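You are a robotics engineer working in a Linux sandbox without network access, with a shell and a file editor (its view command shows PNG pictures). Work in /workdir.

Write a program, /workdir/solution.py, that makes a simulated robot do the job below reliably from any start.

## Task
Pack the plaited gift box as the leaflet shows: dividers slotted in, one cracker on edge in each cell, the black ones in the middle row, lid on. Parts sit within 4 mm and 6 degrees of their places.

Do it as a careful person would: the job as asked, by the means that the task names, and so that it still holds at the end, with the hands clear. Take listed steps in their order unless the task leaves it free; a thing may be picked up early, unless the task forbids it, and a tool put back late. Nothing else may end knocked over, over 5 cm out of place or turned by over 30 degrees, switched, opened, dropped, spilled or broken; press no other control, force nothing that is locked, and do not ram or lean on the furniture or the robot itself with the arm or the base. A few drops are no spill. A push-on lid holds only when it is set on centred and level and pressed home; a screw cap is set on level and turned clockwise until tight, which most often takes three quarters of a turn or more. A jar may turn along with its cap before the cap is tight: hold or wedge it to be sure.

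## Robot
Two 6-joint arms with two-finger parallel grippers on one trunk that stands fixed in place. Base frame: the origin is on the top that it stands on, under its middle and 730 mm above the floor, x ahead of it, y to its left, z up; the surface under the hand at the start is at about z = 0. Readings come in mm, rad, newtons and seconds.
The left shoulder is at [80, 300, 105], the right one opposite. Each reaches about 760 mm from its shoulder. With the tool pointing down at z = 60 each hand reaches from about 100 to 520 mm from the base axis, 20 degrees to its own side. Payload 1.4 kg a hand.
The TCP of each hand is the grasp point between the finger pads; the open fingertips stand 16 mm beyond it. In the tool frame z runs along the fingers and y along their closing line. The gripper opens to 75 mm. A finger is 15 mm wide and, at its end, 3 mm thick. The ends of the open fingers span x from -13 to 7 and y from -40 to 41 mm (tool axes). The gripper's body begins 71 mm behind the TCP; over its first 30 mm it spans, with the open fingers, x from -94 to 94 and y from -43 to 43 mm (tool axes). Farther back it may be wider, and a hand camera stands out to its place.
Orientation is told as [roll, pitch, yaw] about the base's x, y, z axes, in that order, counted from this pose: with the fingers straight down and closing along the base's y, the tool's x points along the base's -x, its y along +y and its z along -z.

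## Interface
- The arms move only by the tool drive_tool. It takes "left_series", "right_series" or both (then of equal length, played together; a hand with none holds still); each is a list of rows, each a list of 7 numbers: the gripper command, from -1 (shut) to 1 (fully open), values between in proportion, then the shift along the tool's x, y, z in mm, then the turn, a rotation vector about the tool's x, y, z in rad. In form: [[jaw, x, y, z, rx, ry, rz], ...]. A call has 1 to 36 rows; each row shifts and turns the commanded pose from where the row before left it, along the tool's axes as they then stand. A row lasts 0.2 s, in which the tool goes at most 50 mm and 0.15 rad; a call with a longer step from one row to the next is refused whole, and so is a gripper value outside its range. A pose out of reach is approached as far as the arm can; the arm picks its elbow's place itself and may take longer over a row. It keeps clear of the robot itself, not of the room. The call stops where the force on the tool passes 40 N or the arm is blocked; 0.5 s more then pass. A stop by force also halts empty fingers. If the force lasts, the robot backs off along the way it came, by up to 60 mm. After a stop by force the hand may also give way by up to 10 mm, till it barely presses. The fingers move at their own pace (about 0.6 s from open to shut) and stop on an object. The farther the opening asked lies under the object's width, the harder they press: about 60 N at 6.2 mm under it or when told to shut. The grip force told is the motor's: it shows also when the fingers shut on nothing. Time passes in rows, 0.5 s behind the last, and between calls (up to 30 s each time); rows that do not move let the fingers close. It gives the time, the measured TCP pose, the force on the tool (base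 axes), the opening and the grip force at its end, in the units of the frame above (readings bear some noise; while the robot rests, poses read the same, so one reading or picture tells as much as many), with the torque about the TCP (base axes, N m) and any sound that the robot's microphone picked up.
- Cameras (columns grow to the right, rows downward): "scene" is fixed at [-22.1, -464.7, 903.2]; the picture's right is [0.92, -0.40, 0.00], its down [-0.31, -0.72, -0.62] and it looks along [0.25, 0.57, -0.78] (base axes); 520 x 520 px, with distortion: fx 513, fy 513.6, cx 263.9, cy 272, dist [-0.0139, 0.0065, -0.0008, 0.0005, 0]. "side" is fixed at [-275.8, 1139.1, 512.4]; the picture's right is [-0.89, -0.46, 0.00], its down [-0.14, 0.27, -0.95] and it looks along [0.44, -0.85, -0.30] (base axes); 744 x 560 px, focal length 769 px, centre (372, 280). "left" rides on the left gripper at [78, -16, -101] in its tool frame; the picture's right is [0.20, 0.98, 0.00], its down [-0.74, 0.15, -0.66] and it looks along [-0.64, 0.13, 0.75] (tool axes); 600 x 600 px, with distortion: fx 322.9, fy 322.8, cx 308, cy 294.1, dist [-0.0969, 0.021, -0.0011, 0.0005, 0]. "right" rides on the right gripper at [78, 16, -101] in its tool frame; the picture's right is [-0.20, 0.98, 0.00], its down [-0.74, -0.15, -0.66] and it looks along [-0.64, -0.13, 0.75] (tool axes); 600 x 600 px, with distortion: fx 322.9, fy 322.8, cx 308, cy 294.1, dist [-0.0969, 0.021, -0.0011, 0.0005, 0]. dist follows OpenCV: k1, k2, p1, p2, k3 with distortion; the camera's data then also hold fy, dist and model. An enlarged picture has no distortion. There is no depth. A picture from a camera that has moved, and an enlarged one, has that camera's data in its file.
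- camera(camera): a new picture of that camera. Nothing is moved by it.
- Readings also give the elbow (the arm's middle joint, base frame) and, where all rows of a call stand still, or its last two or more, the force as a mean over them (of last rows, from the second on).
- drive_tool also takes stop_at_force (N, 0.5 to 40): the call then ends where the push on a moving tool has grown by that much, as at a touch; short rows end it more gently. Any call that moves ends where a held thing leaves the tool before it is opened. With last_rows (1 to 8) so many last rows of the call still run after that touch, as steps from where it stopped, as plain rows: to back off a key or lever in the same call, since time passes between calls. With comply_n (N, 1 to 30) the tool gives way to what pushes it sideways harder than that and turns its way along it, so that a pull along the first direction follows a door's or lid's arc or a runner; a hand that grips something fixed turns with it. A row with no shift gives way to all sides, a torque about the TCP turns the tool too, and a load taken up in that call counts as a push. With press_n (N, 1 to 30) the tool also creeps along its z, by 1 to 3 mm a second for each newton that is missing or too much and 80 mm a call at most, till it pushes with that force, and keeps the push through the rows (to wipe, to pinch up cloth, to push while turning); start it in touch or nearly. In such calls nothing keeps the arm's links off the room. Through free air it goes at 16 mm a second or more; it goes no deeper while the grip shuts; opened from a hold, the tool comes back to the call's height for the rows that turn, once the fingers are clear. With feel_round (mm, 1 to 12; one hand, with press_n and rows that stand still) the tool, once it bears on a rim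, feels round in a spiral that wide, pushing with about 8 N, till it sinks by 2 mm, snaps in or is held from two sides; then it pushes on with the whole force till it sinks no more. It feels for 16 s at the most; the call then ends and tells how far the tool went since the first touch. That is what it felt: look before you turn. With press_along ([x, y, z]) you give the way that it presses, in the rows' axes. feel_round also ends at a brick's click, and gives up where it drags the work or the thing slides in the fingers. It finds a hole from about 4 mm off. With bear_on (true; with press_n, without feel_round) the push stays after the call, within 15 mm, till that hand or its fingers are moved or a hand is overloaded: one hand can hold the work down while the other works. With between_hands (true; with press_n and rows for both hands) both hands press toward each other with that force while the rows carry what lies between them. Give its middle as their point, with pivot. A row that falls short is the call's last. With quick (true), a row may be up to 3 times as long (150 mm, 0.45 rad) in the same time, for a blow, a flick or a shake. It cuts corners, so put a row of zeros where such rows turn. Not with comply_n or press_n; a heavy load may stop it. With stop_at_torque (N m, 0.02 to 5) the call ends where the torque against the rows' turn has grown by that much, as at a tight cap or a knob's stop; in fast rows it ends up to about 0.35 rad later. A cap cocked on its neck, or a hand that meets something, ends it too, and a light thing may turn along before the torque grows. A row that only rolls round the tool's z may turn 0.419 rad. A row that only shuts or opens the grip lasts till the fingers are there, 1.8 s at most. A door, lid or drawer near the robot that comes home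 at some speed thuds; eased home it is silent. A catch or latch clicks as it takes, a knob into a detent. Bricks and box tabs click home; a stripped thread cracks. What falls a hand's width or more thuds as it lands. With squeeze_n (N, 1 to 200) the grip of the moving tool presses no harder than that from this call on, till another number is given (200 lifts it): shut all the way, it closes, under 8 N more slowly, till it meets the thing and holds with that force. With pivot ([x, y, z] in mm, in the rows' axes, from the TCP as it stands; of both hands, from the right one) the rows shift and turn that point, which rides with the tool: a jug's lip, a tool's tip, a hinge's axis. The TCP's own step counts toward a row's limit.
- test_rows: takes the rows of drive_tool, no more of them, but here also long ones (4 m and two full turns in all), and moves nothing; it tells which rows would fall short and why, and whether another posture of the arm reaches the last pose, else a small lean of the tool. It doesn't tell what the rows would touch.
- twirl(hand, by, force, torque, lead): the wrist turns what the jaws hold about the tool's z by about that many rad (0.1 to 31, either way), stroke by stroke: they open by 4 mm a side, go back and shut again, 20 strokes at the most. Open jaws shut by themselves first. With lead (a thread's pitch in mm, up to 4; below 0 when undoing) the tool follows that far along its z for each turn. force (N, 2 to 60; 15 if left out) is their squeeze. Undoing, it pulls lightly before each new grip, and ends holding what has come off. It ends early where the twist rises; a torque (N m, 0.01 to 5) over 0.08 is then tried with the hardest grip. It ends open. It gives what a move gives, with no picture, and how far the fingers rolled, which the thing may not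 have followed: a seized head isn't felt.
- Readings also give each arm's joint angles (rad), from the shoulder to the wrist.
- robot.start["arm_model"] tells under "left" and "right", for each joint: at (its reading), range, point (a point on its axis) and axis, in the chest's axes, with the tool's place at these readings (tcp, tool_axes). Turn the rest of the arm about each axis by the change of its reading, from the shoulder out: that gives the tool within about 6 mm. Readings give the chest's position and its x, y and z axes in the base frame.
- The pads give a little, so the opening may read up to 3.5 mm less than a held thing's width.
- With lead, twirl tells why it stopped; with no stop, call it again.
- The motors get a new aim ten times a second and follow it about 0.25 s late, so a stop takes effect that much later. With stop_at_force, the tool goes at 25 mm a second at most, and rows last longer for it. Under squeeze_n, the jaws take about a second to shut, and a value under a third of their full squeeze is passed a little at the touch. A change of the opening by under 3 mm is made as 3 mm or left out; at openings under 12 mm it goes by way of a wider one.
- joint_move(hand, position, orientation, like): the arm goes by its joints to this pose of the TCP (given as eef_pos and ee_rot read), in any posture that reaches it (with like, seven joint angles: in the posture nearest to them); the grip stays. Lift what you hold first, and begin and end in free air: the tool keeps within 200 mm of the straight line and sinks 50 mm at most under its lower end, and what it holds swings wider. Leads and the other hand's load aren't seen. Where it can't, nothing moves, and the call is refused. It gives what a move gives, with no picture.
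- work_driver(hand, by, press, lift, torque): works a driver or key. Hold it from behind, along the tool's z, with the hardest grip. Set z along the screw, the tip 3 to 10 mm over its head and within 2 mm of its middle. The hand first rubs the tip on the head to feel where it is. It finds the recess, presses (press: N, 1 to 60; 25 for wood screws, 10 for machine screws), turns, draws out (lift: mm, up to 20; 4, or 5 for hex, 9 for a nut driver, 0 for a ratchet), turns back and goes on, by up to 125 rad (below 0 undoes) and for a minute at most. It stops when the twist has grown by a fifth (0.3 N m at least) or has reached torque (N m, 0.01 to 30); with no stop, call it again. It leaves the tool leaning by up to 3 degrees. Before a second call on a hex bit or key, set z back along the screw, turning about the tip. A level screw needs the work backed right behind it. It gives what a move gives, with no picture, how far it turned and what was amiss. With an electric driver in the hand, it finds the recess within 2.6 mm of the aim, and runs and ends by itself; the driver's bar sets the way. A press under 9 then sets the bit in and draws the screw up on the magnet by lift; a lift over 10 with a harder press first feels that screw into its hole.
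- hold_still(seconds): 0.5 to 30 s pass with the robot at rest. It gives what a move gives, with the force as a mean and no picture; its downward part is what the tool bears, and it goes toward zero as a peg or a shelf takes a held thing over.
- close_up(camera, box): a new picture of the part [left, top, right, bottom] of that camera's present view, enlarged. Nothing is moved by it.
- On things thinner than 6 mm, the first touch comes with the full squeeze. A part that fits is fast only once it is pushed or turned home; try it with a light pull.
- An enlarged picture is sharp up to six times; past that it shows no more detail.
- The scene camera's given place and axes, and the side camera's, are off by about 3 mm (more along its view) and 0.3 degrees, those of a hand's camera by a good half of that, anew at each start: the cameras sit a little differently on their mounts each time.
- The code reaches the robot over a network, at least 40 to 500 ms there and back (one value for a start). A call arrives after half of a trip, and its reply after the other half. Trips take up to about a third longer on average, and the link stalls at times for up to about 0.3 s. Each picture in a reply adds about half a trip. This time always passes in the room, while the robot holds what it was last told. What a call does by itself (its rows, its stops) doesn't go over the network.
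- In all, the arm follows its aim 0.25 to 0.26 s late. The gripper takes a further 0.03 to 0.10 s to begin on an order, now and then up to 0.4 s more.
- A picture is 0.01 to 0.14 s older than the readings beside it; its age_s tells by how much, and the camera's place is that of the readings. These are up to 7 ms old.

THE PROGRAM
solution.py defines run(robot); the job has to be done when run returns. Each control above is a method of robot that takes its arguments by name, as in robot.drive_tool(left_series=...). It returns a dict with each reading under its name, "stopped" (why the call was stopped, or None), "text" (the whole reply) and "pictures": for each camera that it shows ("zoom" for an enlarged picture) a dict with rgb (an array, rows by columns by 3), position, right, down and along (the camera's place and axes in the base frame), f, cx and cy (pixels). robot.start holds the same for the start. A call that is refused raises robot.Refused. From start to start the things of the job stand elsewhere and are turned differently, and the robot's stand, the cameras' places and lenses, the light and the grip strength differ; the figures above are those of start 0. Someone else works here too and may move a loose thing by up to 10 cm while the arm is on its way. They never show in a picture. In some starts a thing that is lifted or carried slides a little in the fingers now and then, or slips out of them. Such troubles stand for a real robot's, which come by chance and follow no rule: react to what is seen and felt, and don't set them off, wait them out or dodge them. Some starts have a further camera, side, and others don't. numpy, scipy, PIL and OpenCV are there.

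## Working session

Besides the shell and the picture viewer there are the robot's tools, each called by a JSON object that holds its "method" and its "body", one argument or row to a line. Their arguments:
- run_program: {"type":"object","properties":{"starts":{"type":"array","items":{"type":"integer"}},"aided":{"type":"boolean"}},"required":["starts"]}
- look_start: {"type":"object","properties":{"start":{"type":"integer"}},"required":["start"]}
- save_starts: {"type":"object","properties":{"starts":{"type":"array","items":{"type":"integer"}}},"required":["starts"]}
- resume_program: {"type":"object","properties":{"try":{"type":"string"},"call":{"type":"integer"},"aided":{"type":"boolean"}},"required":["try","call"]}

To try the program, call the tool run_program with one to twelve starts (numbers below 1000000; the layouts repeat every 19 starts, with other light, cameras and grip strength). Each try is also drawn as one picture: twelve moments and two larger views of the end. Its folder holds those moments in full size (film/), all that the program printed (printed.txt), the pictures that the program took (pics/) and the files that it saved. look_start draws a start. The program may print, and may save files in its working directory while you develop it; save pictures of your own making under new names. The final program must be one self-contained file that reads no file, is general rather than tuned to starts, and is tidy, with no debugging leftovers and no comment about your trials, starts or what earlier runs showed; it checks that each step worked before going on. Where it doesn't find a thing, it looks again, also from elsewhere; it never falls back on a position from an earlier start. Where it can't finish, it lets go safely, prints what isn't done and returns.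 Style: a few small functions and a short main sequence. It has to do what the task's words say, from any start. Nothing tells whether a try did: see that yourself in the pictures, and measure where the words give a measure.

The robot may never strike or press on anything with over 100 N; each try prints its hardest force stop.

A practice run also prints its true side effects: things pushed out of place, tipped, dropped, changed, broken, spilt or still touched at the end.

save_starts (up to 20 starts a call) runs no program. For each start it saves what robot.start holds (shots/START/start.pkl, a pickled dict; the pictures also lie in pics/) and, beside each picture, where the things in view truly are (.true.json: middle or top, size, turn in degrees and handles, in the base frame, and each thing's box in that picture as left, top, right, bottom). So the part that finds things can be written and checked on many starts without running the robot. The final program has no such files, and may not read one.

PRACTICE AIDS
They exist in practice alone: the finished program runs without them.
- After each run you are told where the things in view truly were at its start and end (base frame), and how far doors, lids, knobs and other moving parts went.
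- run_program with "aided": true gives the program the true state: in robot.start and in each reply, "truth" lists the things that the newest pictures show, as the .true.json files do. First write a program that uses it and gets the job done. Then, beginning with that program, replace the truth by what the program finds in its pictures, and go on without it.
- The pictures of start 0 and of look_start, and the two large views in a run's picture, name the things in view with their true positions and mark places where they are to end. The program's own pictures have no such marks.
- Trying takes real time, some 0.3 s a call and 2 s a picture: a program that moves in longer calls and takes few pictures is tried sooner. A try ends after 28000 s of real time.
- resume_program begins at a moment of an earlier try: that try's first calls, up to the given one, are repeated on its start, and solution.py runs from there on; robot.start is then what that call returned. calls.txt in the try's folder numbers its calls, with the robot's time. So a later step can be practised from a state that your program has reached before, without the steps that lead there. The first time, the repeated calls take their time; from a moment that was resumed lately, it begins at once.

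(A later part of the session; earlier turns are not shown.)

```bash
cd /workdir/dev; cat p3_vision.py p4_arm.py
```

```text
# ---------------------------------------------------------------- seeing

def camera_pose(picture):
    pose = frame(picture['position'])
    pose[:3, :3] = Rotation.from_matrix(np.c_[picture['right'], picture['down'], picture['along']]).as_matrix()
    return pose


class View:
    """A picture in the colours of COLOUR, its camera, and a mask of what the robot hides."""

    def __init__(self, picture):
        self.pose = camera_pose(picture)
        self.lens = np.array([[picture['f'], 0, picture['cx'] - 0.5],
                              [0, picture.get('fy', picture['f']), picture['cy'] - 0.5], [0, 0, 1]])
        logs = np.log(cv2.GaussianBlur(picture['rgb'].astype(np.float32), (0, 0), 0.7) + 6)
        self.colours = logs @ np.float32([[1, 0, 0], [-1, 1, 0.25], [0, -1, 0]])
        self.clear = np.ones(logs.shape[:2], np.uint8)

    def pixels(self, points):
        seen = (points - self.pose[:3, 3]) @ (self.pose[:3, :3] @ self.lens.T)
        return seen[..., :2] / np.maximum(seen[..., 2:], 1.0)

    def rays(self, pixels):
        return np.c_[pixels, np.ones(len(pixels))] @ inv(self.lens).T @ self.pose[:3, :3].T

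    def hide(self, solids):
        for corners in solids:
            cv2.fillConvexPoly(self.clear, cv2.convexHull(self.pixels(corners).clip(-9e3, 9e3).astype(np.int32)), 0)

    def shows(self, pixels):
        return pick(self.clear, pixels, cv2.INTER_NEAREST, cv2.BORDER_CONSTANT) > 0


def pick(image, pixels, blend=cv2.INTER_LINEAR, border=cv2.BORDER_REPLICATE):
    grid = pixels.astype(np.float32).reshape(len(pixels), -1, 2)
    return cv2.remap(image, grid, None, blend, borderMode=border).reshape(pixels.shape[:-1] + image.shape[2:])


def cast(view, things, pixels):
    """Depth and colour that the models give at these pixels."""
    rays = view.rays(pixels)
    depth = np.full(len(rays), np.inf, np.float32)
    colour = np.tile(COLOUR['table'], (len(rays), 1))
    for thing in things:
        axes = thing.pose[:3, :3]
        eye, local = (view.pose[:3, 3] - thing.pose[:3, 3]) @ axes, (rays @ axes).T.astype(np.float32)
        for planes, paint in thing.shape.parts:
            slope = planes[:, :3] @ local + np.float32(1e-9)
            cross = -(planes[:, :3] @ eye + planes[:, 3]).astype(np.float32)[:, None] / slope
            entries = np.where(slope < 0, cross, 0)
            entry = entries.max(0)
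            hit = np.flatnonzero((entry > 0) & (entry < np.where(slope > 0, cross, np.inf).min(0)) & (entry < depth))
            depth[hit], colour[hit] = entry[hit], paint
            colour[hit, 2] += 0.1 * (planes[entries[:, hit].argmax(0), :3] @ axes[2] - 1)
    return depth, colour


def visible_edges(view, group, others):
    """Edge points of the group that should show: place, pixel, tangent, normal and the colour step across."""
    points = np.vstack([mapped(thing.pose, thing.shape.points) for thing in group])
    tangents = np.vstack([thing.shape.tangents @ thing.pose[:3, :3].T for thing in group])
    inward = np.vstack([thing.shape.inward @ thing.pose[:3, :3].T for thing in group])
    pixels, things = view.pixels(points), [*group, *others]
    keep = view.shows(pixels)
    keep[keep] = cast(view, things, pixels[keep])[0] > (points[keep] - view.pose[:3, 3]) @ view.pose[:3, 2] - 1
    points, pixels, inward = points[keep], pixels[keep], inward[keep]
    along = view.pixels(points + tangents[keep]) - pixels
    normal = along[:, ::-1] * (1, -1) / (norm(along, axis=1, keepdims=True) + 1e-9)
    step = cast(view, things, pixels + 1.2 * normal)[1] - cast(view, things, pixels - 1.2 * normal)[1]
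    side = ((view.pixels(points + inward) - pixels) * normal).sum(1, keepdims=True)
    step = np.where(inward.any(1, keepdims=True), np.sign(side) * (abs(side) > 1) * (COLOUR['red'] - COLOUR['straw']), step)
    keep = norm(step, axis=1) > 0.05
    return points[keep], pixels[keep], along[keep], normal[keep], step[keep]


def edge_profiles(view, pixels, along, normal, step, reach):
    """Across each edge point: offsets, the size of the expected colour step there, and how like it that is."""
    offsets = np.arange(-reach - 1, reach + 1.1, 0.5)
    line = pixels[:, None] + normal[:, None] * offsets[:, None]
    colours = sum(pick(view.colours, line + shift * along[:, None]) for shift in (-0.7, 0, 0.7)) / 3
    change, size = colours[:, 4:] - colours[:, :-4], norm(step, axis=1, keepdims=True)
    strength = np.einsum('nkc,nc->nk', change, step / size).clip(0)
    likeness = np.tanh(2 * strength / np.maximum(size, 0.15)) * strength ** 2 / ((change ** 2).sum(2) + 1e-5)
    return offsets[2:-2], strength, likeness * view.shows(line[:, 2:-2])


def search_edges(offsets, likeness, gain, done, blurs):
    """The best of many small pose changes, each drawn toward the edges near it."""
    rows, squares = np.arange(len(gain)), np.einsum('ni,nj->nij', gain, gain).reshape(-1, 36)
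    trials = np.random.default_rng(0).normal(size=(2000, 6)) * 0.8
    for blur, count in zip(blurs, (50, 20, 8)):
        mass = gaussian_filter1d(likeness, 2 * blur, axis=1, mode='constant') + 1e-6
        middle = gaussian_filter1d(likeness * offsets, 2 * blur, axis=1, mode='constant') / mass
        for _ in range(12):
            index = np.rint((trials @ gain.T - offsets[0]) * 2).astype(int).clip(0, len(offsets) - 1)
            index = index[np.argsort(-mass[rows, index].sum(1))[:count]]
            weight, hold = mass[rows, index] / mass[rows, index].mean(1, keepdims=True), 4 * blur ** 2
            trials = np.linalg.solve((weight @ squares).reshape(-1, 6, 6) + hold * np.eye(6),
                                     ((weight * middle[rows, index]) @ gain - hold * done)[..., None])[..., 0]
    return trials[0]


def settle_edges(offsets, strength, likeness, gain, done):
    """The pose change that lays the edge points on the nearest peaks, by robust least squares."""
    before, here, after = strength[:, :-2], strength[:, 1:-1], strength[:, 2:]
    peak = (here >= after) & (here > before)
    places = offsets[1:-1] + 0.25 * peak * (after - before) / np.maximum(2 * here - after - before, 1e-6)
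    change, rows = np.zeros(6), np.arange(len(gain))
    for width in np.repeat(np.geomspace(offsets[-1] / 2, 0.7, 4), 3):
        weights = (likeness[:, 1:-1] * peak / (1 + ((places - (gain @ change)[:, None]) / width) ** 2)) ** 2
        best = weights.argmax(1)
        weighted = gain * weights[rows, best, None]
        change = np.linalg.solve(weighted.T @ gain + np.eye(6), places[rows, best] @ weighted - done)
    return change


def moved(group, motion):
    return [Thing(thing.name, thing.shape, motion @ thing.pose) for thing in group]


def fit(view, group, others, pivot, spread, tries=1, blur=1.5):
    """Lays the group's edges on the picture. Returns the motion that does so and a score from 0 to 1.

    spread is how far the group may be off, as shifts and turns along the axes of pivot.
    """
    def motion(amount):
        return pivot @ frame(*(amount * spread).reshape(2, 3)) @ inv(pivot)

    def refine(done):
        for stage in range(4):
            now = motion(done)
            points, pixels, along, normal, step = visible_edges(view, moved(group, now), others)
            if len(points) < 12:
                return 0.0, done
            gain = np.array([((view.pixels(mapped(motion(done + nudge) @ inv(now), points)) - pixels) * normal).sum(1)
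                             for nudge in 0.01 * np.eye(6)]).T / 0.01
            reach = round(np.clip(2.5 * np.percentile(norm(gain, axis=1), 80), 6, 90) if stage == 0 else blur * (5 - stage))
            offsets, strength, likeness = edge_profiles(view, pixels, along, normal, step, reach)
            weight = np.minimum(norm(step, axis=1, keepdims=True) / 0.25, 1)
            likeness = likeness * weight
            change = (search_edges(offsets, likeness, gain, done, blur * np.array([3.3, 2, 1])) if stage == 0
                      else settle_edges(offsets, strength, likeness, gain, done))
            done = done + change
        return (likeness * (abs(offsets - (gain @ change)[:, None]) <= blur / 2)).max(1).sum() / weight.sum(), done

    starts = np.random.default_rng(1).normal(size=(tries, 6)) * 0.7 * np.sign(np.arange(tries))[:, None]
    score, done = max(map(refine, starts), key=lambda result: result[0] - 0.001 * result[1] @ result[1])
    return motion(done), score


def resemblance(view, soft, group, others=(), shifts=np.zeros((1, 3))):
    """For each shift of the group, how like its colours the softened picture is there, from -1 to 1."""
    outline = view.pixels(np.vstack([thing.corners() for thing in group]))
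    middle, half = (outline.max(0) + outline.min(0)) / 2, np.ptp(outline, axis=0) * 0.55
    pixels = middle + half * ((np.arange(220)[:, None] * (0.7549, 0.5698) + 0.5) % 1 * 2 - 1)
    rays, eye = view.rays(pixels), view.pose[:3, 3]
    depth, colour = cast(view, [*group, *others], pixels)
    points = eye + rays * np.minimum(depth, eye[2] / np.maximum(-rays[:, 2], 0.1))[:, None]
    spots = view.pixels(points + shifts[:, None])
    shown = view.shows(spots)[..., None].astype(np.float32)
    seen, model = (shown * (values - (shown * values).sum(1, keepdims=True) / (shown.sum(1, keepdims=True) + 1e-3))
                   for values in (pick(soft, spots), colour.astype(np.float32)))
    return 2 * (seen * model).sum((1, 2)) / ((seen ** 2 + model ** 2 + 0.05 * (1 - shown)).sum((1, 2)) + 1e-3)


def scan(view, group, centres, others=()):
    """Seeks an upright group within 100 mm of the centres. Returns its likeliest places as (score, group)."""
    distance = norm(np.mean(centres, axis=0) - view.pose[:3, 3])
    soft = cv2.GaussianBlur(view.colours, (0, 0), 3.5 * view.lens[0, 0] / distance)
    shifts, guesses, tried, found = cuboid(np.arange(-96, 97, 12), np.arange(-96, 97, 12), [0]), [], [], []
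    for centre, yaw in itertools.product(centres, np.arange(24) * np.pi / 12):
        pose = upright(centre, yaw)
        scores = resemblance(view, soft, moved(group, pose @ inv(group[0].pose)), shifts=shifts)
        guesses.append((scores.max(), frame(shifts[scores.argmax()]) @ pose))
    for _, pose in sorted(guesses, key=lambda guess: -guess[0]):
        if len(tried) < 16 and all(norm((pose - other)[:2] * (60, 60, 0, 1)) > 35 for other in tried):
            tried.append(pose)
            guess = moved(group, pose @ inv(group[0].pose))
            motion, score = fit(view, guess, others, pose, np.array([8, 8, 1, 0.004, 0.004, 0.14]), tries=2)
            guess = moved(guess, levelled(motion @ pose) @ inv(pose))
            found.append((score + resemblance(view, soft, guess, others)[0] / 4, guess))
    return found


# ---------------------------------------------------------------- arms

JOINT_RANGE = np.array([(-2.5, -1.53, 0.3, -1.53, 0.04, -2.05), (2.5, 2.05, 3.05, 1.53, 3.10, 2.05)])
UPPER_ARM, FOREARM, ELBOW_BEND, WRIST, TOOL_REACH = 264.0, 252.3, 1.811, 74.0, np.array([-44, 0, -166.3])
FINGER_CUTS = [cuboid((-7.6, 4.9), (0.4, 3.2), [16]), cuboid((-31.3, 4.9), (1.7, 8), [-10.7]),
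               cuboid((-52.9, 5.4), (2.8, 17.6), [-35]), cuboid((-90, 10), (0, 28), [-62])]
PALM = cuboid((-100, 16), (-62, 62), (-130, -60))
HAND_POINTS = np.vstack([cuboid((-95, -44, 12), (-45, 0, 45), (-65, -110)), cuboid((45, 90), (-16, 16), [-105]), [(0, 0, 0)]])
FINGERTIPS = cuboid((-8, 5), (-20, 20), [16])
POSTS = np.vstack([cuboid([60], (-300, 300), (20, 60, 100)), cuboid([-10], [0], range(0, 300, 40))])
TRAVEL_HEIGHT = 95
FOLDED, STRETCHED = (-0.4, 2.0, 0.4, np.pi / 2, 0), (0.7, 1.0, 0.3, np.pi / 2, 0)


class Arm:
    """One arm. Its poses are true ones: the readings plus the error that its camera last measured."""

    def __init__(self, robot, side):
        self.robot, self.side, self.base = robot, side, np.array([60, 300 if side == 'left' else -300, 105.0])
        self.read(robot.start)
        self.mount = self.given_mount = inv(self.reading) @ camera_pose(robot.start['pictures'][side])
        self.error, self.jaw, self.parked, self.hold, self.mount_errors = np.eye(4), 1.0, False, None, []

    def read(self, reply):
        turn = Rotation.from_euler('xyz', reply[self.side + '_ee_rot']).as_rotvec()
        self.reading = frame(reply[self.side + '_eef_pos'], turn) @ DOWN
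        self.opening, self.squeeze = reply[self.side + '_opening'], reply[self.side + '_grasp_force']
        note(self, reply=reply)

    def corrected(self, pose, error):
        return frame(pose[:3, 3]) @ error @ frame(-pose[:3, 3]) @ pose

    def pose(self):
        return self.corrected(self.reading, self.error)

    def to_reading(self, pose):
        return self.corrected(pose, frame(-self.error[:3, 3], -turn_of(self.error)))

    def correct(self, motion):
        """Takes note that the hand truly is at motion @ pose."""
        true, read = motion @ self.pose(), self.reading
        self.error = frame(true[:3, 3] - read[:3, 3], turn_of(true @ inv(read)))

    def grips(self):
        return self.opening > 0.8 and self.squeeze > 0.5

    def links(self, q):
        """Poses of the shoulder, elbow, wrist and tool at these joint angles."""
        shoulder = upright(self.base, q[0]) @ frame((20, 0, 0), (0, q[1], 0))
        elbow = shoulder @ frame((0, 0, UPPER_ARM), (0, q[2] - ELBOW_BEND, 0))
        wrist = elbow @ frame((FOREARM, 0, 0), (0, q[3] + ELBOW_BEND - np.pi, 0))
        roll = wrist @ frame((0, 0, -WRIST), (q[4] - np.pi / 2, 0, 0)) @ upright((0, 0, 0), q[5])
        return shoulder, elbow, wrist, roll @ frame(TOOL_REACH) @ DOWN

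    def joints(self, reading):
        """Joint angles for a reading; beyond its reach the elbow comes out straight, outside its range."""
        centre = mapped(reading, TOOL_REACH) - self.base
        swivel = np.arctan2(centre[1], centre[0])
        axes = upright((0, 0, 0), -swivel) @ reading @ DOWN
        pitch = np.arctan2(axes[0, 2], axes[2, 2])
        out, up = norm(centre[:2]) - 20 + WRIST * np.sin(pitch), centre[2] + WRIST * np.cos(pitch)
        span = np.hypot(out, up)
        a, b = (np.arccos(np.clip((p * p + span * span - r * r) / (2 * p * span), -1, 1))
                for p, r in ((UPPER_ARM, FOREARM), (FOREARM, UPPER_ARM)))
        shoulder, elbow = np.arctan2(out, up) - a, a + b + ELBOW_BEND - np.pi / 2
        return np.array([swivel, shoulder, elbow, pitch + np.pi - shoulder - elbow,
                         np.arccos(np.clip(axes[1, 2], -1, 1)), np.arctan2(axes[1, 0], axes[1, 1])])

    def margin(self, pose):
        """How far the joints stay from their ends at this pose, and the hand from the robot's own parts."""
        reading = self.to_reading(pose)
        q = self.joints(reading)
        upper_arm = np.linspace(*(link[:3, 3] for link in self.links(q)[:2]), 8)
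        distance = norm(mapped(reading, HAND_POINTS)[:, None] - np.vstack([POSTS, upper_arm]), axis=2).min()
        return min((q - JOINT_RANGE[0]).min(), (JOINT_RANGE[1] - q).min(), (distance - 65) / 150)

    def aloft(self, pose, load):
        """The pose with its load at travel height, leant outward as far as the wrist needs for that."""
        x, y = pose[:2, 3] - self.base[:2]
        poses = [self.corrected(pose, frame(turn=np.array([y, -x, 0]) * lean / np.hypot(x, y))) for lean in np.arange(0, 0.8, 0.05)]
        poses = [above(leant, max(0, TRAVEL_HEIGHT - mapped(leant, load)[:, 2].min())) for leant in poses]
        return max(poses, key=lambda high: min(self.margin(high), 0.06))

    def fingers(self):
        return [(np.vstack(cuts) + (0, self.opening / 2, 0)) * (1, side, 1)
                for cuts in zip(FINGER_CUTS, FINGER_CUTS[1:]) for side in (-1, 1)]

    def hand_solids(self):
        return [mapped(self.pose(), solid + grown) for solid in (*self.fingers(), PALM) for grown in ((1, -1.5, 1), (1, 1.5, 1))]

    def arm_solids(self):
        spots = [self.base - (0, 0, 70)] + [link[:3, 3] for link in self.links(self.joints(self.reading))]
        spots[-1] = mapped(self.reading, (-44, 0, -90))
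        cube = slab(36, 36, (-36, 36))
        return [np.vstack([a + cube, b + cube]) for a, b in zip(spots, spots[1:])] + self.hand_solids()

    def drive(self, rows, **options):
        """Plays rows of shifts and turns; tells whether they ran through."""
        rows = [[self.jaw, *map(float, row)] for row in rows]
        for first in range(0, len(rows), 36):
            reply = self.robot.drive_tool(**{self.side + '_series': rows[first:first + 36]}, **options)
            self.read(reply)
            if self.hold is not None and not self.grips():
                self.hold = None
                raise Slipped
            if reply['stopped']:
                return False
        return True

    def follow(self, readings, stride, **options):
        rows, last = [], self.reading
        for reading in readings:
            change, last = inv(last) @ reading, reading
            shift, turn = change[:3, 3], turn_of(change)
            count = int(max(norm(shift) / stride, norm(turn) / 0.13)) + 1
            rows += [np.r_[shift @ frame(turn=turn * i / count)[:3, :3], turn] / count for i in range(count)]
        return self.drive(rows, **options)

    def line(self, pose, stride=12, **options):
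        return self.follow([self.to_reading(pose)], stride, **options)

    def shift(self, way, stride=4):
        """Moves the hand's aim by this much, wherever the hand has got to."""
        return self.line(frame(way) @ self.pose(), stride)

    def press(self, force, seconds, **options):
        """Creeps straight down till the hand bears on something with this force."""
        return self.drive(np.zeros((round(5 * seconds), 6)), press_n=force, press_along=list(-self.pose()[2, :3]), **options)

    def arc(self, *postures):
        """Readings along the way through these postures, with all joints turning evenly."""
        return [self.links(start + (end - start) * share)[-1] for start, end in zip(postures, postures[1:])
                for share in np.linspace(0, 1, int(abs(end - start).max() / 0.09) + 2)[1:]]

    def travel(self, pose, load=FINGERTIPS):
        """Goes up and, clear of all things, to a place over this pose."""
        high = self.to_reading(self.aloft(self.pose(), load))
        start, end = self.joints(high), self.joints(self.to_reading(self.aloft(pose, load)))
        stops = [np.r_[start[0], FOLDED], np.r_[end[0], FOLDED]] if self.parked else []
        self.parked = False
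        return self.follow([high, *self.arc(start, *stops, end)], 40)

    def park(self, swivel=1.4, posture=FOLDED):
        """Folds the arm and turns it outward."""
        high = self.reading if self.parked else self.to_reading(self.aloft(self.pose(), FINGERTIPS))
        start, swivel = self.joints(high), swivel * np.sign(self.base[1])
        self.follow([high, *self.arc(start, np.r_[start[0], FOLDED], np.r_[swivel, FOLDED], np.r_[swivel, posture])], 45)
        self.parked = True

    def set_jaws(self, width):
        self.jaw = float(np.clip(width / 37.5 - 1, -1, 1))
        self.drive(np.zeros((1, 6)))

    def pinch(self, width):
        """Shuts lightly on a brittle thing: the fingers go by whole millimetres, and each adds about 5 N."""
        for depth in (0.35, 0.85, 1.35):
            self.set_jaws(width + 4)
            self.set_jaws(self.opening - np.ceil(self.opening - width + depth) + 0.35)
            if self.squeeze > 1.2:
                return

    def look(self, points=None):
        """A view from the hand camera, enlarged round the given points."""
        box = (0, 0, 600, 600)
        if points is not None:
            lens = self.robot.start['pictures'][self.side]
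            seen = mapped(inv(self.pose() @ self.mount), points)
            pixels = (seen[:, :2] / np.maximum(seen[:, 2:], 1) * lens['f'] + (lens['cx'], lens['cy'])).clip(0, 600)
            half = np.clip(np.ptp(pixels, axis=0).max() / 2 + 20, 100, 300)
            middle = ((pixels.min(0) + pixels.max(0)) / 2).clip(half, 600 - half)
            box = (*(middle - half), *(middle + half))
        view = View(self.robot.close_up(camera=self.side, box=[int(edge) for edge in box])['pictures']['zoom'])
        self.reading = view.pose @ inv(self.given_mount)
        if self.hold is None:
            self.find_fingers(view)
        view.pose = self.pose() @ self.mount
        view.hide(self.hand_solids())
        return view

    def find_fingers(self, view):
        """Learns from the empty fingers in the view how the camera truly sits on the hand."""
        view.pose, fingers = self.given_mount, Thing('fingers', Shape(painted('grey', self.fingers()[:4])), np.eye(4))
        motion, score = fit(view, [fingers], [], np.eye(4), np.array([2, 2, 2, 0.002, 0.002, 0.002]), tries=3, blur=2.5)
        if score > 0.05:
            self.mount_errors.append(motion[:3, 3])
            self.mount = frame(-np.median(self.mount_errors, axis=0)) @ self.given_mount
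```

```bash
cd /workdir/dev; cat p5_plan.py p6_job.py dbg.py
```

```text
# ---------------------------------------------------------------- the job

ROUGH, FINE = np.array([8, 8, 8, 0.04, 0.04, 0.04]), np.array([3, 3, 3, 0.015, 0.015, 0.015])
IN_JIG = np.array([1.5, 1.5, 0.2, 0.002, 0.002, 0.01])
IN_HOLDER = np.array([2.5, 0.7, 0.2, 0.01, 0.002, 0.005])
IN_HAND = np.array([2, 0.8, 2, 0.002, 0.02, 0.002])
LEAST_SCORE = {'box': 0.2, 'lid': 0.3, 'block': 0.24, 'stand': 0.2}


def corners(group):
    return np.vstack([thing.corners() for thing in group])


def plan(arms, part, goal):
    """The arm, the hand's pose on the part and the part's way round in its place that leave the most room."""
    handling, choices = HANDLING[part.name], []
    for arm, side, way, tilt in itertools.product(arms, (np.eye(4), HALF_TURN), (np.eye(4), HALF_TURN),
                                                  np.arange(*handling.tilts + np.array([0, 0.01]), 0.05)):
        grip = side @ frame((handling.tips[0], 0, handling.tips[1]), (0, -tilt, 0)) @ DOWN @ frame((1.5, 0, -16))
        poses = (part.pose, above(part.pose, 33), goal @ way, above(goal @ way, handling.entry + 20))
        room = min(arm.margin(pose @ grip) for pose in poses)
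        choices.append((10 * min(room, 0.15) + room / 2 - abs(tilt - 0.2) - 0.1 * arm.parked, room, arm, grip, goal @ way))
    _, room, *choice = max(choices, key=lambda choice: choice[0])
    if room < -0.1:
        raise Trouble('it is out of reach')
    return choice


def lookout(arm, box):
    """A pose on the arm's own side of the box from which its camera sees two of its walls between the open fingers."""
    poses = [upright(box.pose[:3, 3], (turn - np.pi / 2) * np.sign(arm.base[1])) @ frame((-220, 0, height), (0, -tilt, 0)) @ DOWN
             for turn in (0.6, 0.45, -0.45, 0.3, -0.3, 0) for height, tilt in ((150, 0.6), (160, 0.4), (130, 0.7))]
    return max(poses, key=lambda pose: min(arm.margin(pose), 0.1))


def descent(part, goal, eye):
    """The poses through which a part is steered down: till it has entered its place, a cracker to the floor."""
    if part.name == 'lid':
        x, y = np.sign(mapped(inv(goal), eye.pose()[:3, 3])[:2])
        return [goal @ frame((x * out, y * out, height), (-0.075 * y * slant, 0.05 * x * slant, 0)) for height, out, slant in LID_WAY]
    heights = HANDLING[part.name].entry + np.array([28, 21, 15, 10, 6, 2, -2, -6, -10])
    return [above(goal, height) for height in (*heights, *((27, 20, 14, 9, 4, 0) if part.name in CRACKER else ()))]


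def whole_view(robot, arms, camera):
    """A fixed camera's view, put together from its four enlarged quarters."""
    rows, columns = (size // 2 for size in robot.start['pictures'][camera]['rgb'].shape[:2])
    quarters = [[robot.close_up(camera=camera, box=[x, y, x + columns, y + rows])['pictures']['zoom']
                 for x in (0, columns)] for y in (0, rows)]
    view = View({**quarters[0][0], 'rgb': np.vstack([np.hstack([part['rgb'] for part in row]) for row in quarters])})
    view.hide([solid for arm in arms for solid in arm.arm_solids()])
    return view


def outlooks(robot, arms):
    """Views of the table, one after the other, from ever other places."""
    for arm in arms:
        arm.park(2.4, STRETCHED)
    yield whole_view(robot, arms, 'scene')
    if 'side' in robot.start['pictures']:
        yield whole_view(robot, arms, 'side')
    for arm in arms:
        for turn in (-np.pi / 2, np.pi / 2):
            arm.travel(upright((300, arm.base[1], 210), turn) @ frame(turn=(0, -0.4, 0)) @ DOWN)
            yield arm.look()
        arm.park()


class Packer:
    """Knows where the things are and moves them."""

    def __init__(self, robot):
        self.robot, self.arms = robot, [Arm(robot, 'left'), Arm(robot, 'right')]
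        self.things, self.box, self.packed = [], None, []

    def family(self, holder):
        return [thing for thing in self.things if thing.holder is holder]

    def rest(self, group):
        return [thing for thing in self.things if thing not in group]

    def missing(self):
        return [name for name, (count, _) in SOUGHT.items() for _ in range(count - sum(t.name == name for t in self.things))]

    def survey(self):
        """Finds the block, the stands, the box and the lid."""
        for view in outlooks(self.robot, self.arms):
            centres = [centre for centre in cuboid((210, 410), range(-700, 701, 200), [0])
                       if view.shows(view.pixels(centre + slab(60, 60, [0]))).any()]
            for name in dict.fromkeys(self.missing()):
                view.hide([corners(self.family(thing)) for thing in self.things if thing.holder is thing])
                groups = [[Thing(*part[:2], frame((0, *part[2:]))) for part in parts] for parts in SOUGHT[name][1]]
                for score, group in sorted((place for group in groups for place in scan(view, group, centres)), key=lambda place: -place[0]):
                    if score > 0.32 and name in self.missing() and all(norm((group[0].pose - t.pose)[:2, 3]) > 70 for t in self.things):
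                        for thing in group:
                            thing.holder = group[0]
                        self.things += group
            if not self.missing():
                self.box = next(thing for thing in self.things if thing.name == 'box')
                return
        raise Trouble('not found: ' + ', '.join(self.missing()))

    def seek(self, holder):
        """Finds a holder that is no longer where it was."""
        group = self.family(holder)
        for view in outlooks(self.robot, self.arms):
            score, found = max(scan(view, group, holder.pose[:3, 3] + slab(70, 70, [0]), self.rest(group)), key=lambda place: place[0])
            if score > 0.32:
                for thing, there in zip(group, found):
                    thing.pose = there.pose
                return
        raise Trouble(f'the {holder.name} is not to be found')

    def sight(self, arm, holder, spread=FINE):
        """Looks at a holder and its parts, and learns from that where the hand truly is."""
        group = self.family(holder)
        view = arm.look(None if spread is ROUGH else corners(group))
        view.hide([solid for other in self.arms if other is not arm for solid in other.hand_solids()])
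        motion, score = fit(view, group, self.rest(group), frame(view.pose[:3, 3]), spread, tries=5 if spread is ROUGH else 2)
        if score < LEAST_SCORE[holder.name] * (1 if spread is ROUGH else 0.7):
            raise Lost(holder)
        arm.correct(inv(motion))
        view.pose = inv(motion) @ view.pose
        return view

    def match(self, view, part, pivot, spread):
        """The part's pose that fits the view best, and the score of that."""
        motion, score = fit(view, [part], self.rest([part]), pivot, spread, blur=3 if part.name in CRACKER else 1.5)
        return motion @ part.pose, score

    def pick(self, arm, part, grip):
        """Homes in on a part, grips it and draws it out."""
        handling = HANDLING[part.name]
        for other in self.arms:
            if other is not arm and not other.parked:
                other.park()
        arm.set_jaws(handling.width + 20)
        arm.travel(part.pose @ grip)
        self.sight(arm, part.holder, ROUGH)
        for height in (34, 27, 21, 13, 6, 0):
            arm.line(above(part.pose @ grip, height))
            view = self.sight(arm, part.holder)
            if height == 21 and part.name in DIVIDERS:
                pose, score = self.match(view, part, part.pose, IN_HOLDER)
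                part.pose = pose if score > 0.35 else part.pose
        for _ in range(3):
            off = inv(arm.pose()) @ part.pose @ grip
            if abs(off[1, 3]) < 0.9:
                break
            arm.shift(arm.pose()[:3, 1] * off[1, 3])
            self.sight(arm, part.holder)
        off = inv(arm.pose()) @ part.pose @ grip
        note('GRIP', perr(arm.pose(), part.pose @ grip), 'mount', (arm.given_mount - arm.mount)[:3, 3], len(arm.mount_errors))
        if norm(off[:3, 3]) > 4:
            raise Trouble('the hand does not get there')
        if part.name in CRACKER:
            arm.pinch(handling.width)
        else:
            arm.set_jaws(0)
        if not arm.grips():
            raise Trouble('the fingers shut on nothing')
        off = inv(arm.pose()) @ part.pose @ grip
        part.holder, arm.hold = None, frame(off[:3, 3] * (1, 0, 1), turn_of(off) * (0, 1, 0)) @ inv(grip)
        arm.shift((0, 0, 35), stride=8)

    def watch(self, eye, arm, part, spread=FINE):
        """Looks at the box and at the part in the hand."""
        part.pose = arm.pose() @ arm.hold
        if eye is arm:
            view = self.sight(arm, self.box, spread)
        else:
            view = eye.look(corners([self.box, part]))
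            view.hide(arm.hand_solids())
            view.pose = inv(fit(view, [self.box], self.rest([self.box]), self.box.pose, IN_JIG)[0]) @ view.pose
            arm.correct(fit(view, [part], self.rest([part]), arm.pose(), spread, tries=5 if spread is ROUGH else 2)[0])
        part.pose = arm.pose() @ arm.hold
        note('OPEN', compare(part, self.box))
        if part.name in DIVIDERS:
            pose, score = self.match(view, part, part.pose @ frame(inv(arm.hold)[:3, 3]), IN_HAND)
            if score > 0.25:
                if gap(pose, part.pose, part.shape.corners) > 4:
                    arm.hold = inv(arm.pose()) @ pose
                part.pose = pose

    def lower(self, eye, arm, part, goal, offset):
        """Lowers the part step by step, keeping it lined up; tells whether it has got home."""
        entry = HANDLING[part.name].entry
        for aim in descent(part, goal, eye):
            height = aim[2, 3] - goal[2, 3]
            aim = aim @ frame((*offset, 0)) if height > entry - 15 else aim
            arm.line(aim @ inv(part.pose) @ arm.pose(), stride=5)
            self.watch(eye, arm, part)
            note('ERR', round(height), perr(part.pose, aim), compare(part, self.box))
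            if 3 < height < entry and part.pose[2, 3] - aim[2, 3] > (3 if height > entry - 5 else 5):
                return False
        if part.name in CRACKER:
            return norm((part.pose - goal)[:2, 3]) < 1.5
        for height in np.linspace(height, -2, round(height / 8) + 2)[1:]:
            arm.shift((0, 0, min(0, height + goal[2, 3] - part.pose[2, 3])))
            self.watch(eye, arm, part)
            note('ERR', round(height), perr(part.pose, goal), compare(part, self.box))
            if part.pose[2, 3] - goal[2, 3] > max(height, 0) + 6:
                return False
        return True

    def place(self, arm, part, goal):
        """Carries a part over its place, lines it up, lowers it home and lets go."""
        handling, eye = HANDLING[part.name], arm
        if part.name == 'lid':
            eye = next(other for other in self.arms if other is not arm)
            eye.set_jaws(75)
            eye.travel(lookout(eye, self.box))
            for spread in (ROUGH, FINE):
                self.sight(eye, self.box, spread)
        arm.travel(goal @ inv(arm.hold), np.vstack([FINGERTIPS, mapped(arm.hold, part.shape.corners)]))
        self.watch(eye, arm, part, ROUGH)
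        for offset in OFFSETS:
            if self.lower(eye, arm, part, goal, offset):
                break
            note('AGAIN')
            arm.shift((0, 0, goal[2, 3] + handling.entry + 30 - part.pose[2, 3]), stride=6)
            self.watch(eye, arm, part)
        else:
            raise Trouble('it does not go in')
        arm.hold = None
        arm.set_jaws(handling.width + handling.slack)
        arm.shift((0, 0, 30), stride=6)
        part.pose, part.holder = goal, self.box
        pose, score = self.match(self.sight(eye, self.box), part, goal, np.array([2, 2, 2, 0.03, 0.01, 0.02]))
        note('AFTER', round(score, 2), perr(pose, goal), compare(Thing(part.name, part.shape, pose), self.box))

    def pack(self, name, place):
        goal = self.box.pose @ place
        part = min((thing for thing in self.things if thing.name == name and thing not in self.packed),
                   key=lambda thing: norm(thing.pose[:2, 3] - goal[:2, 3]))
        for _ in range(3):
            arm, grip, way = plan(self.arms, part, goal)
            note('==', name, arm.side, grip[:3, 2], part.pose[:3, 3])
            try:
                self.pick(arm, part, grip)
            except Lost as lost:
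                note('TROUBLE lost', lost.args[0].name)
                self.seek(lost.args[0])
                continue
            except Slipped:
                raise
            except Trouble as trouble:
                note('TROUBLE', repr(trouble))
                continue
            self.place(arm, part, way)
            self.packed.append(part)
            return
        raise Trouble('it could not be taken')


def run(robot):
    note((robot := Spy(robot)) and '')
    packer = Packer(robot)
    try:
        packer.survey()
        note([(t.name, t.pose[:2, 3], round(np.degrees(yaw_of(t.pose)))) for t in packer.things])
        for name, place in STEPS:
            try:
                packer.pack(name, place)
            except Trouble as trouble:
                arm = next(arm for arm in packer.arms if not arm.parked)
                print(name, repr(trouble)[:40], arm.pose()[:3, 3].round(), end='; ')
                note('TROUBLE', name, repr(trouble))
                break
    except Trouble as trouble:
        print('Not done:', repr(trouble))
    for arm in packer.arms:
        arm.hold = None
        arm.park(2.4, STRETCHED)
    scene_shot(robot, 'end', packer.box.pose[:3, 3] + (0, 0, 40))


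# ---- development hooks
import pickle as _pk, time as _tm
np.set_printoptions(precision=1,suppress=True,linewidth=200)
_N=[0]; _ROBOT=[None]
def note(*a,reply=None):
    if reply is not None: a[0].reply=reply; return
    with open('log.txt','a') as f: print(*a,file=f)
def perr(a,b):
    D=inv(b)@a; return np.r_[D[:3,3],np.degrees(turn_of(D))]
_scan=scan
def scan(view,group,*a,**k):
    fit.quiet=True; r=_scan(view,group,*a,**k); fit.quiet=False
    note('  scan',view.n,group[0].name,[(round(s,2),*g[0].pose[:2,3].round().tolist(),round(np.degrees(yaw_of(g[0].pose)))) for s,g in sorted([(float(s),g) for s,g in r],key=lambda p:-p[0])[:3]]); cv2.imwrite('v%03d.jpg'%view.n,view.draw,[1,85]); return r
_vinit=View.__init__
def _v2(self,p):
    _vinit(self,p); self.rgb=p['rgb']; _N[0]+=1; self.n=_N[0]; self.draw=p['rgb'][:,:,::-1].copy(); self.k=0
View.__init__=_v2
def _names():
    d={id(v):k for k,v in globals().items() if isinstance(v,Shape)}; d.update({id(v):'C'+k for k,v in CRACKER.items()}); return d
_fit=fit
def fit(view,group,others,pivot,spread,*a,**k):
    M,sc=_fit(view,group,others,pivot,spread,*a,**k)
    if getattr(fit,'quiet',False): return M,sc
    if group[0].name=='fingers': note('   fing %03d sc %.2f'%(view.n,sc),M[:3,3]); return M,sc
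    D=inv(pivot)@M@pivot; moved=[Thing(t.name,t.shape,M@t.pose) for t in group]
    pts=visible_edges(view,moved,others)[1]
    note('   fit %03d %-14s sc %.2f n %d d'%(view.n,group[0].name[:14],sc,len(pts)),D[:3,3],np.degrees(turn_of(D)))
    if view.k==0:
        e=cv2.morphologyEx(view.clear,cv2.MORPH_GRADIENT,np.ones((2,2),np.uint8))>0; view.draw[e]=(0,0,255)
    for u in pts: cv2.circle(view.draw,(int(u[0]*16),int(u[1]*16)),12,[(255,255,0),(0,255,0),(255,0,255)][view.k%3],-1,cv2.LINE_AA,4)
    view.k+=1; cv2.imwrite('v%03d.jpg'%view.n,view.draw,[1,85]); nm=_names()
    pk=lambda L:[(t.name,nm[id(t.shape)],t.pose) for t in L]
    _pk.dump(dict(n=view.n,pose=view.pose,lens=view.lens,clear=np.packbits(view.clear),group=pk(group),others=pk(others),pivot=pivot,spread=spread,a=a,k=k,M=M,sc=sc,png=cv2.imencode('.png',view.rgb)[1] if view.k==1 else None),open('fits.pkl','ab'))
    return M,sc
_drive=Arm.drive
def _d2(self,rows,**o):
    try: return _drive(self,rows,**o)
    finally: r=self.reply; s=self.side; note('  %s t%.0f n%d'%(s[0],r['clock'],len(rows)),'sum',np.sum(rows,0)[:3],'at',self.pose()[:3,3],'F',r[s+'_wrist_force'],'op',r[s+'_opening'],r[s+'_grasp_force'],(r['stopped'] or '')[:110],[v for k,v in r.items() if 'sound' in k or 'hear' in k] or '')
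Arm.drive=_d2
def truth(robot):
    return robot.camera(camera='scene').get('truth')
def scene_shot(robot,name,P,half=130,cam='scene'):
    p=robot.start['pictures'][cam] if cam in robot.start['pictures'] else None
    x=(np.array(P)-p['position'])@np.c_[p['right'],p['down'],p['along']]; u=x[:2]/x[2]*p['f']+[p['cx'],p['cy']]; r=half/x[2]*p['f']
    q=robot.close_up(camera=cam,box=[int(v) for v in (u[0]-r,u[1]-r,u[0]+r,u[1]+r)]); cv2.imwrite(name+'.png',q['pictures']['zoom']['rgb'][:,:,::-1]); return q
_SEEN=[]; _BOX=[None]
_LAST=[[]]
def _tlog(r):
    _LAST[0]=r.get('truth') or []
    T=[t for t in (r.get('truth') or []) if any(w in t['name'] for w in ('divider','cracker','plaited','cooling','slotted'))]
    for t in T:
        if t['name']=='plaited gift box' and _BOX[0] is None: _BOX[0]=np.array(t['centre'])*(1,1,0)
    out=[]
    for t in T:
        key=(t['name'],tuple(t['centre']),t['yaw'],t['tilt'])
        if key in _SEEN: continue
        old=[k for k in _SEEN if k[0]==key[0] and norm(np.subtract(k[1],key[1]))<30]
        for k in old: _SEEN.remove(k)
        _SEEN.append(key); c=np.array(t['centre'])-(_BOX[0] if _BOX[0] is not None else 0)
        out.append('%s(%d,%d,%d)y%d t%d'%(t['name'].split()[0 if 'plaited' not in t['name'] else -1],*c,t['yaw'],t['tilt']))
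    out=[o for o in out if int(o.split(',')[2].split(')')[0])<46 or o.startswith('lid')]
    if out: note('      T',' '.join(out))
class Spy:
    def __init__(s,robot): s.r=robot; s.start=robot.start; s.Refused=robot.Refused; _tlog(robot.start)
    def __getattr__(s,k):
        f=getattr(s.r,k)
        def g(**a):
            r=f(**a)
            if r.get('pictures'): _tlog(r)
            if k=='drive_tool' and ('press_n' in a): note('   TEXT',[l for l in r['text'].split('\n') if not l.startswith(('left_','right_','chest','clock'))])
            return r
        return g

def compare(part,box):
    """truth minus estimate, in the part's axes, relative to the box"""
    word={'lid':'plaited lid','long':'long c','short':'short b'}.get(part.name,part.name+' fried')
    B=[k for k in _SEEN if k[0]=='plaited gift box']
    if not B: return ''
    c=mapped(part.pose,(part.shape.corners.max(0)+part.shape.corners.min(0))/2); off=(np.array(B[-1][1])-box.pose[:3,3])*(1,1,0)
    T=[t for t in _LAST[0] if t['name'].startswith(word)]
    if not T: return ''
    t=min(T,key=lambda t:norm(t['centre']-off-c)); d=(t['centre']-off-c)@part.pose[:3,:3]
    return 'true-est %s y%d t%d'%(d,(t['yaw']+45)%90-45,t['tilt']) if norm(d)<40 else ''
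```

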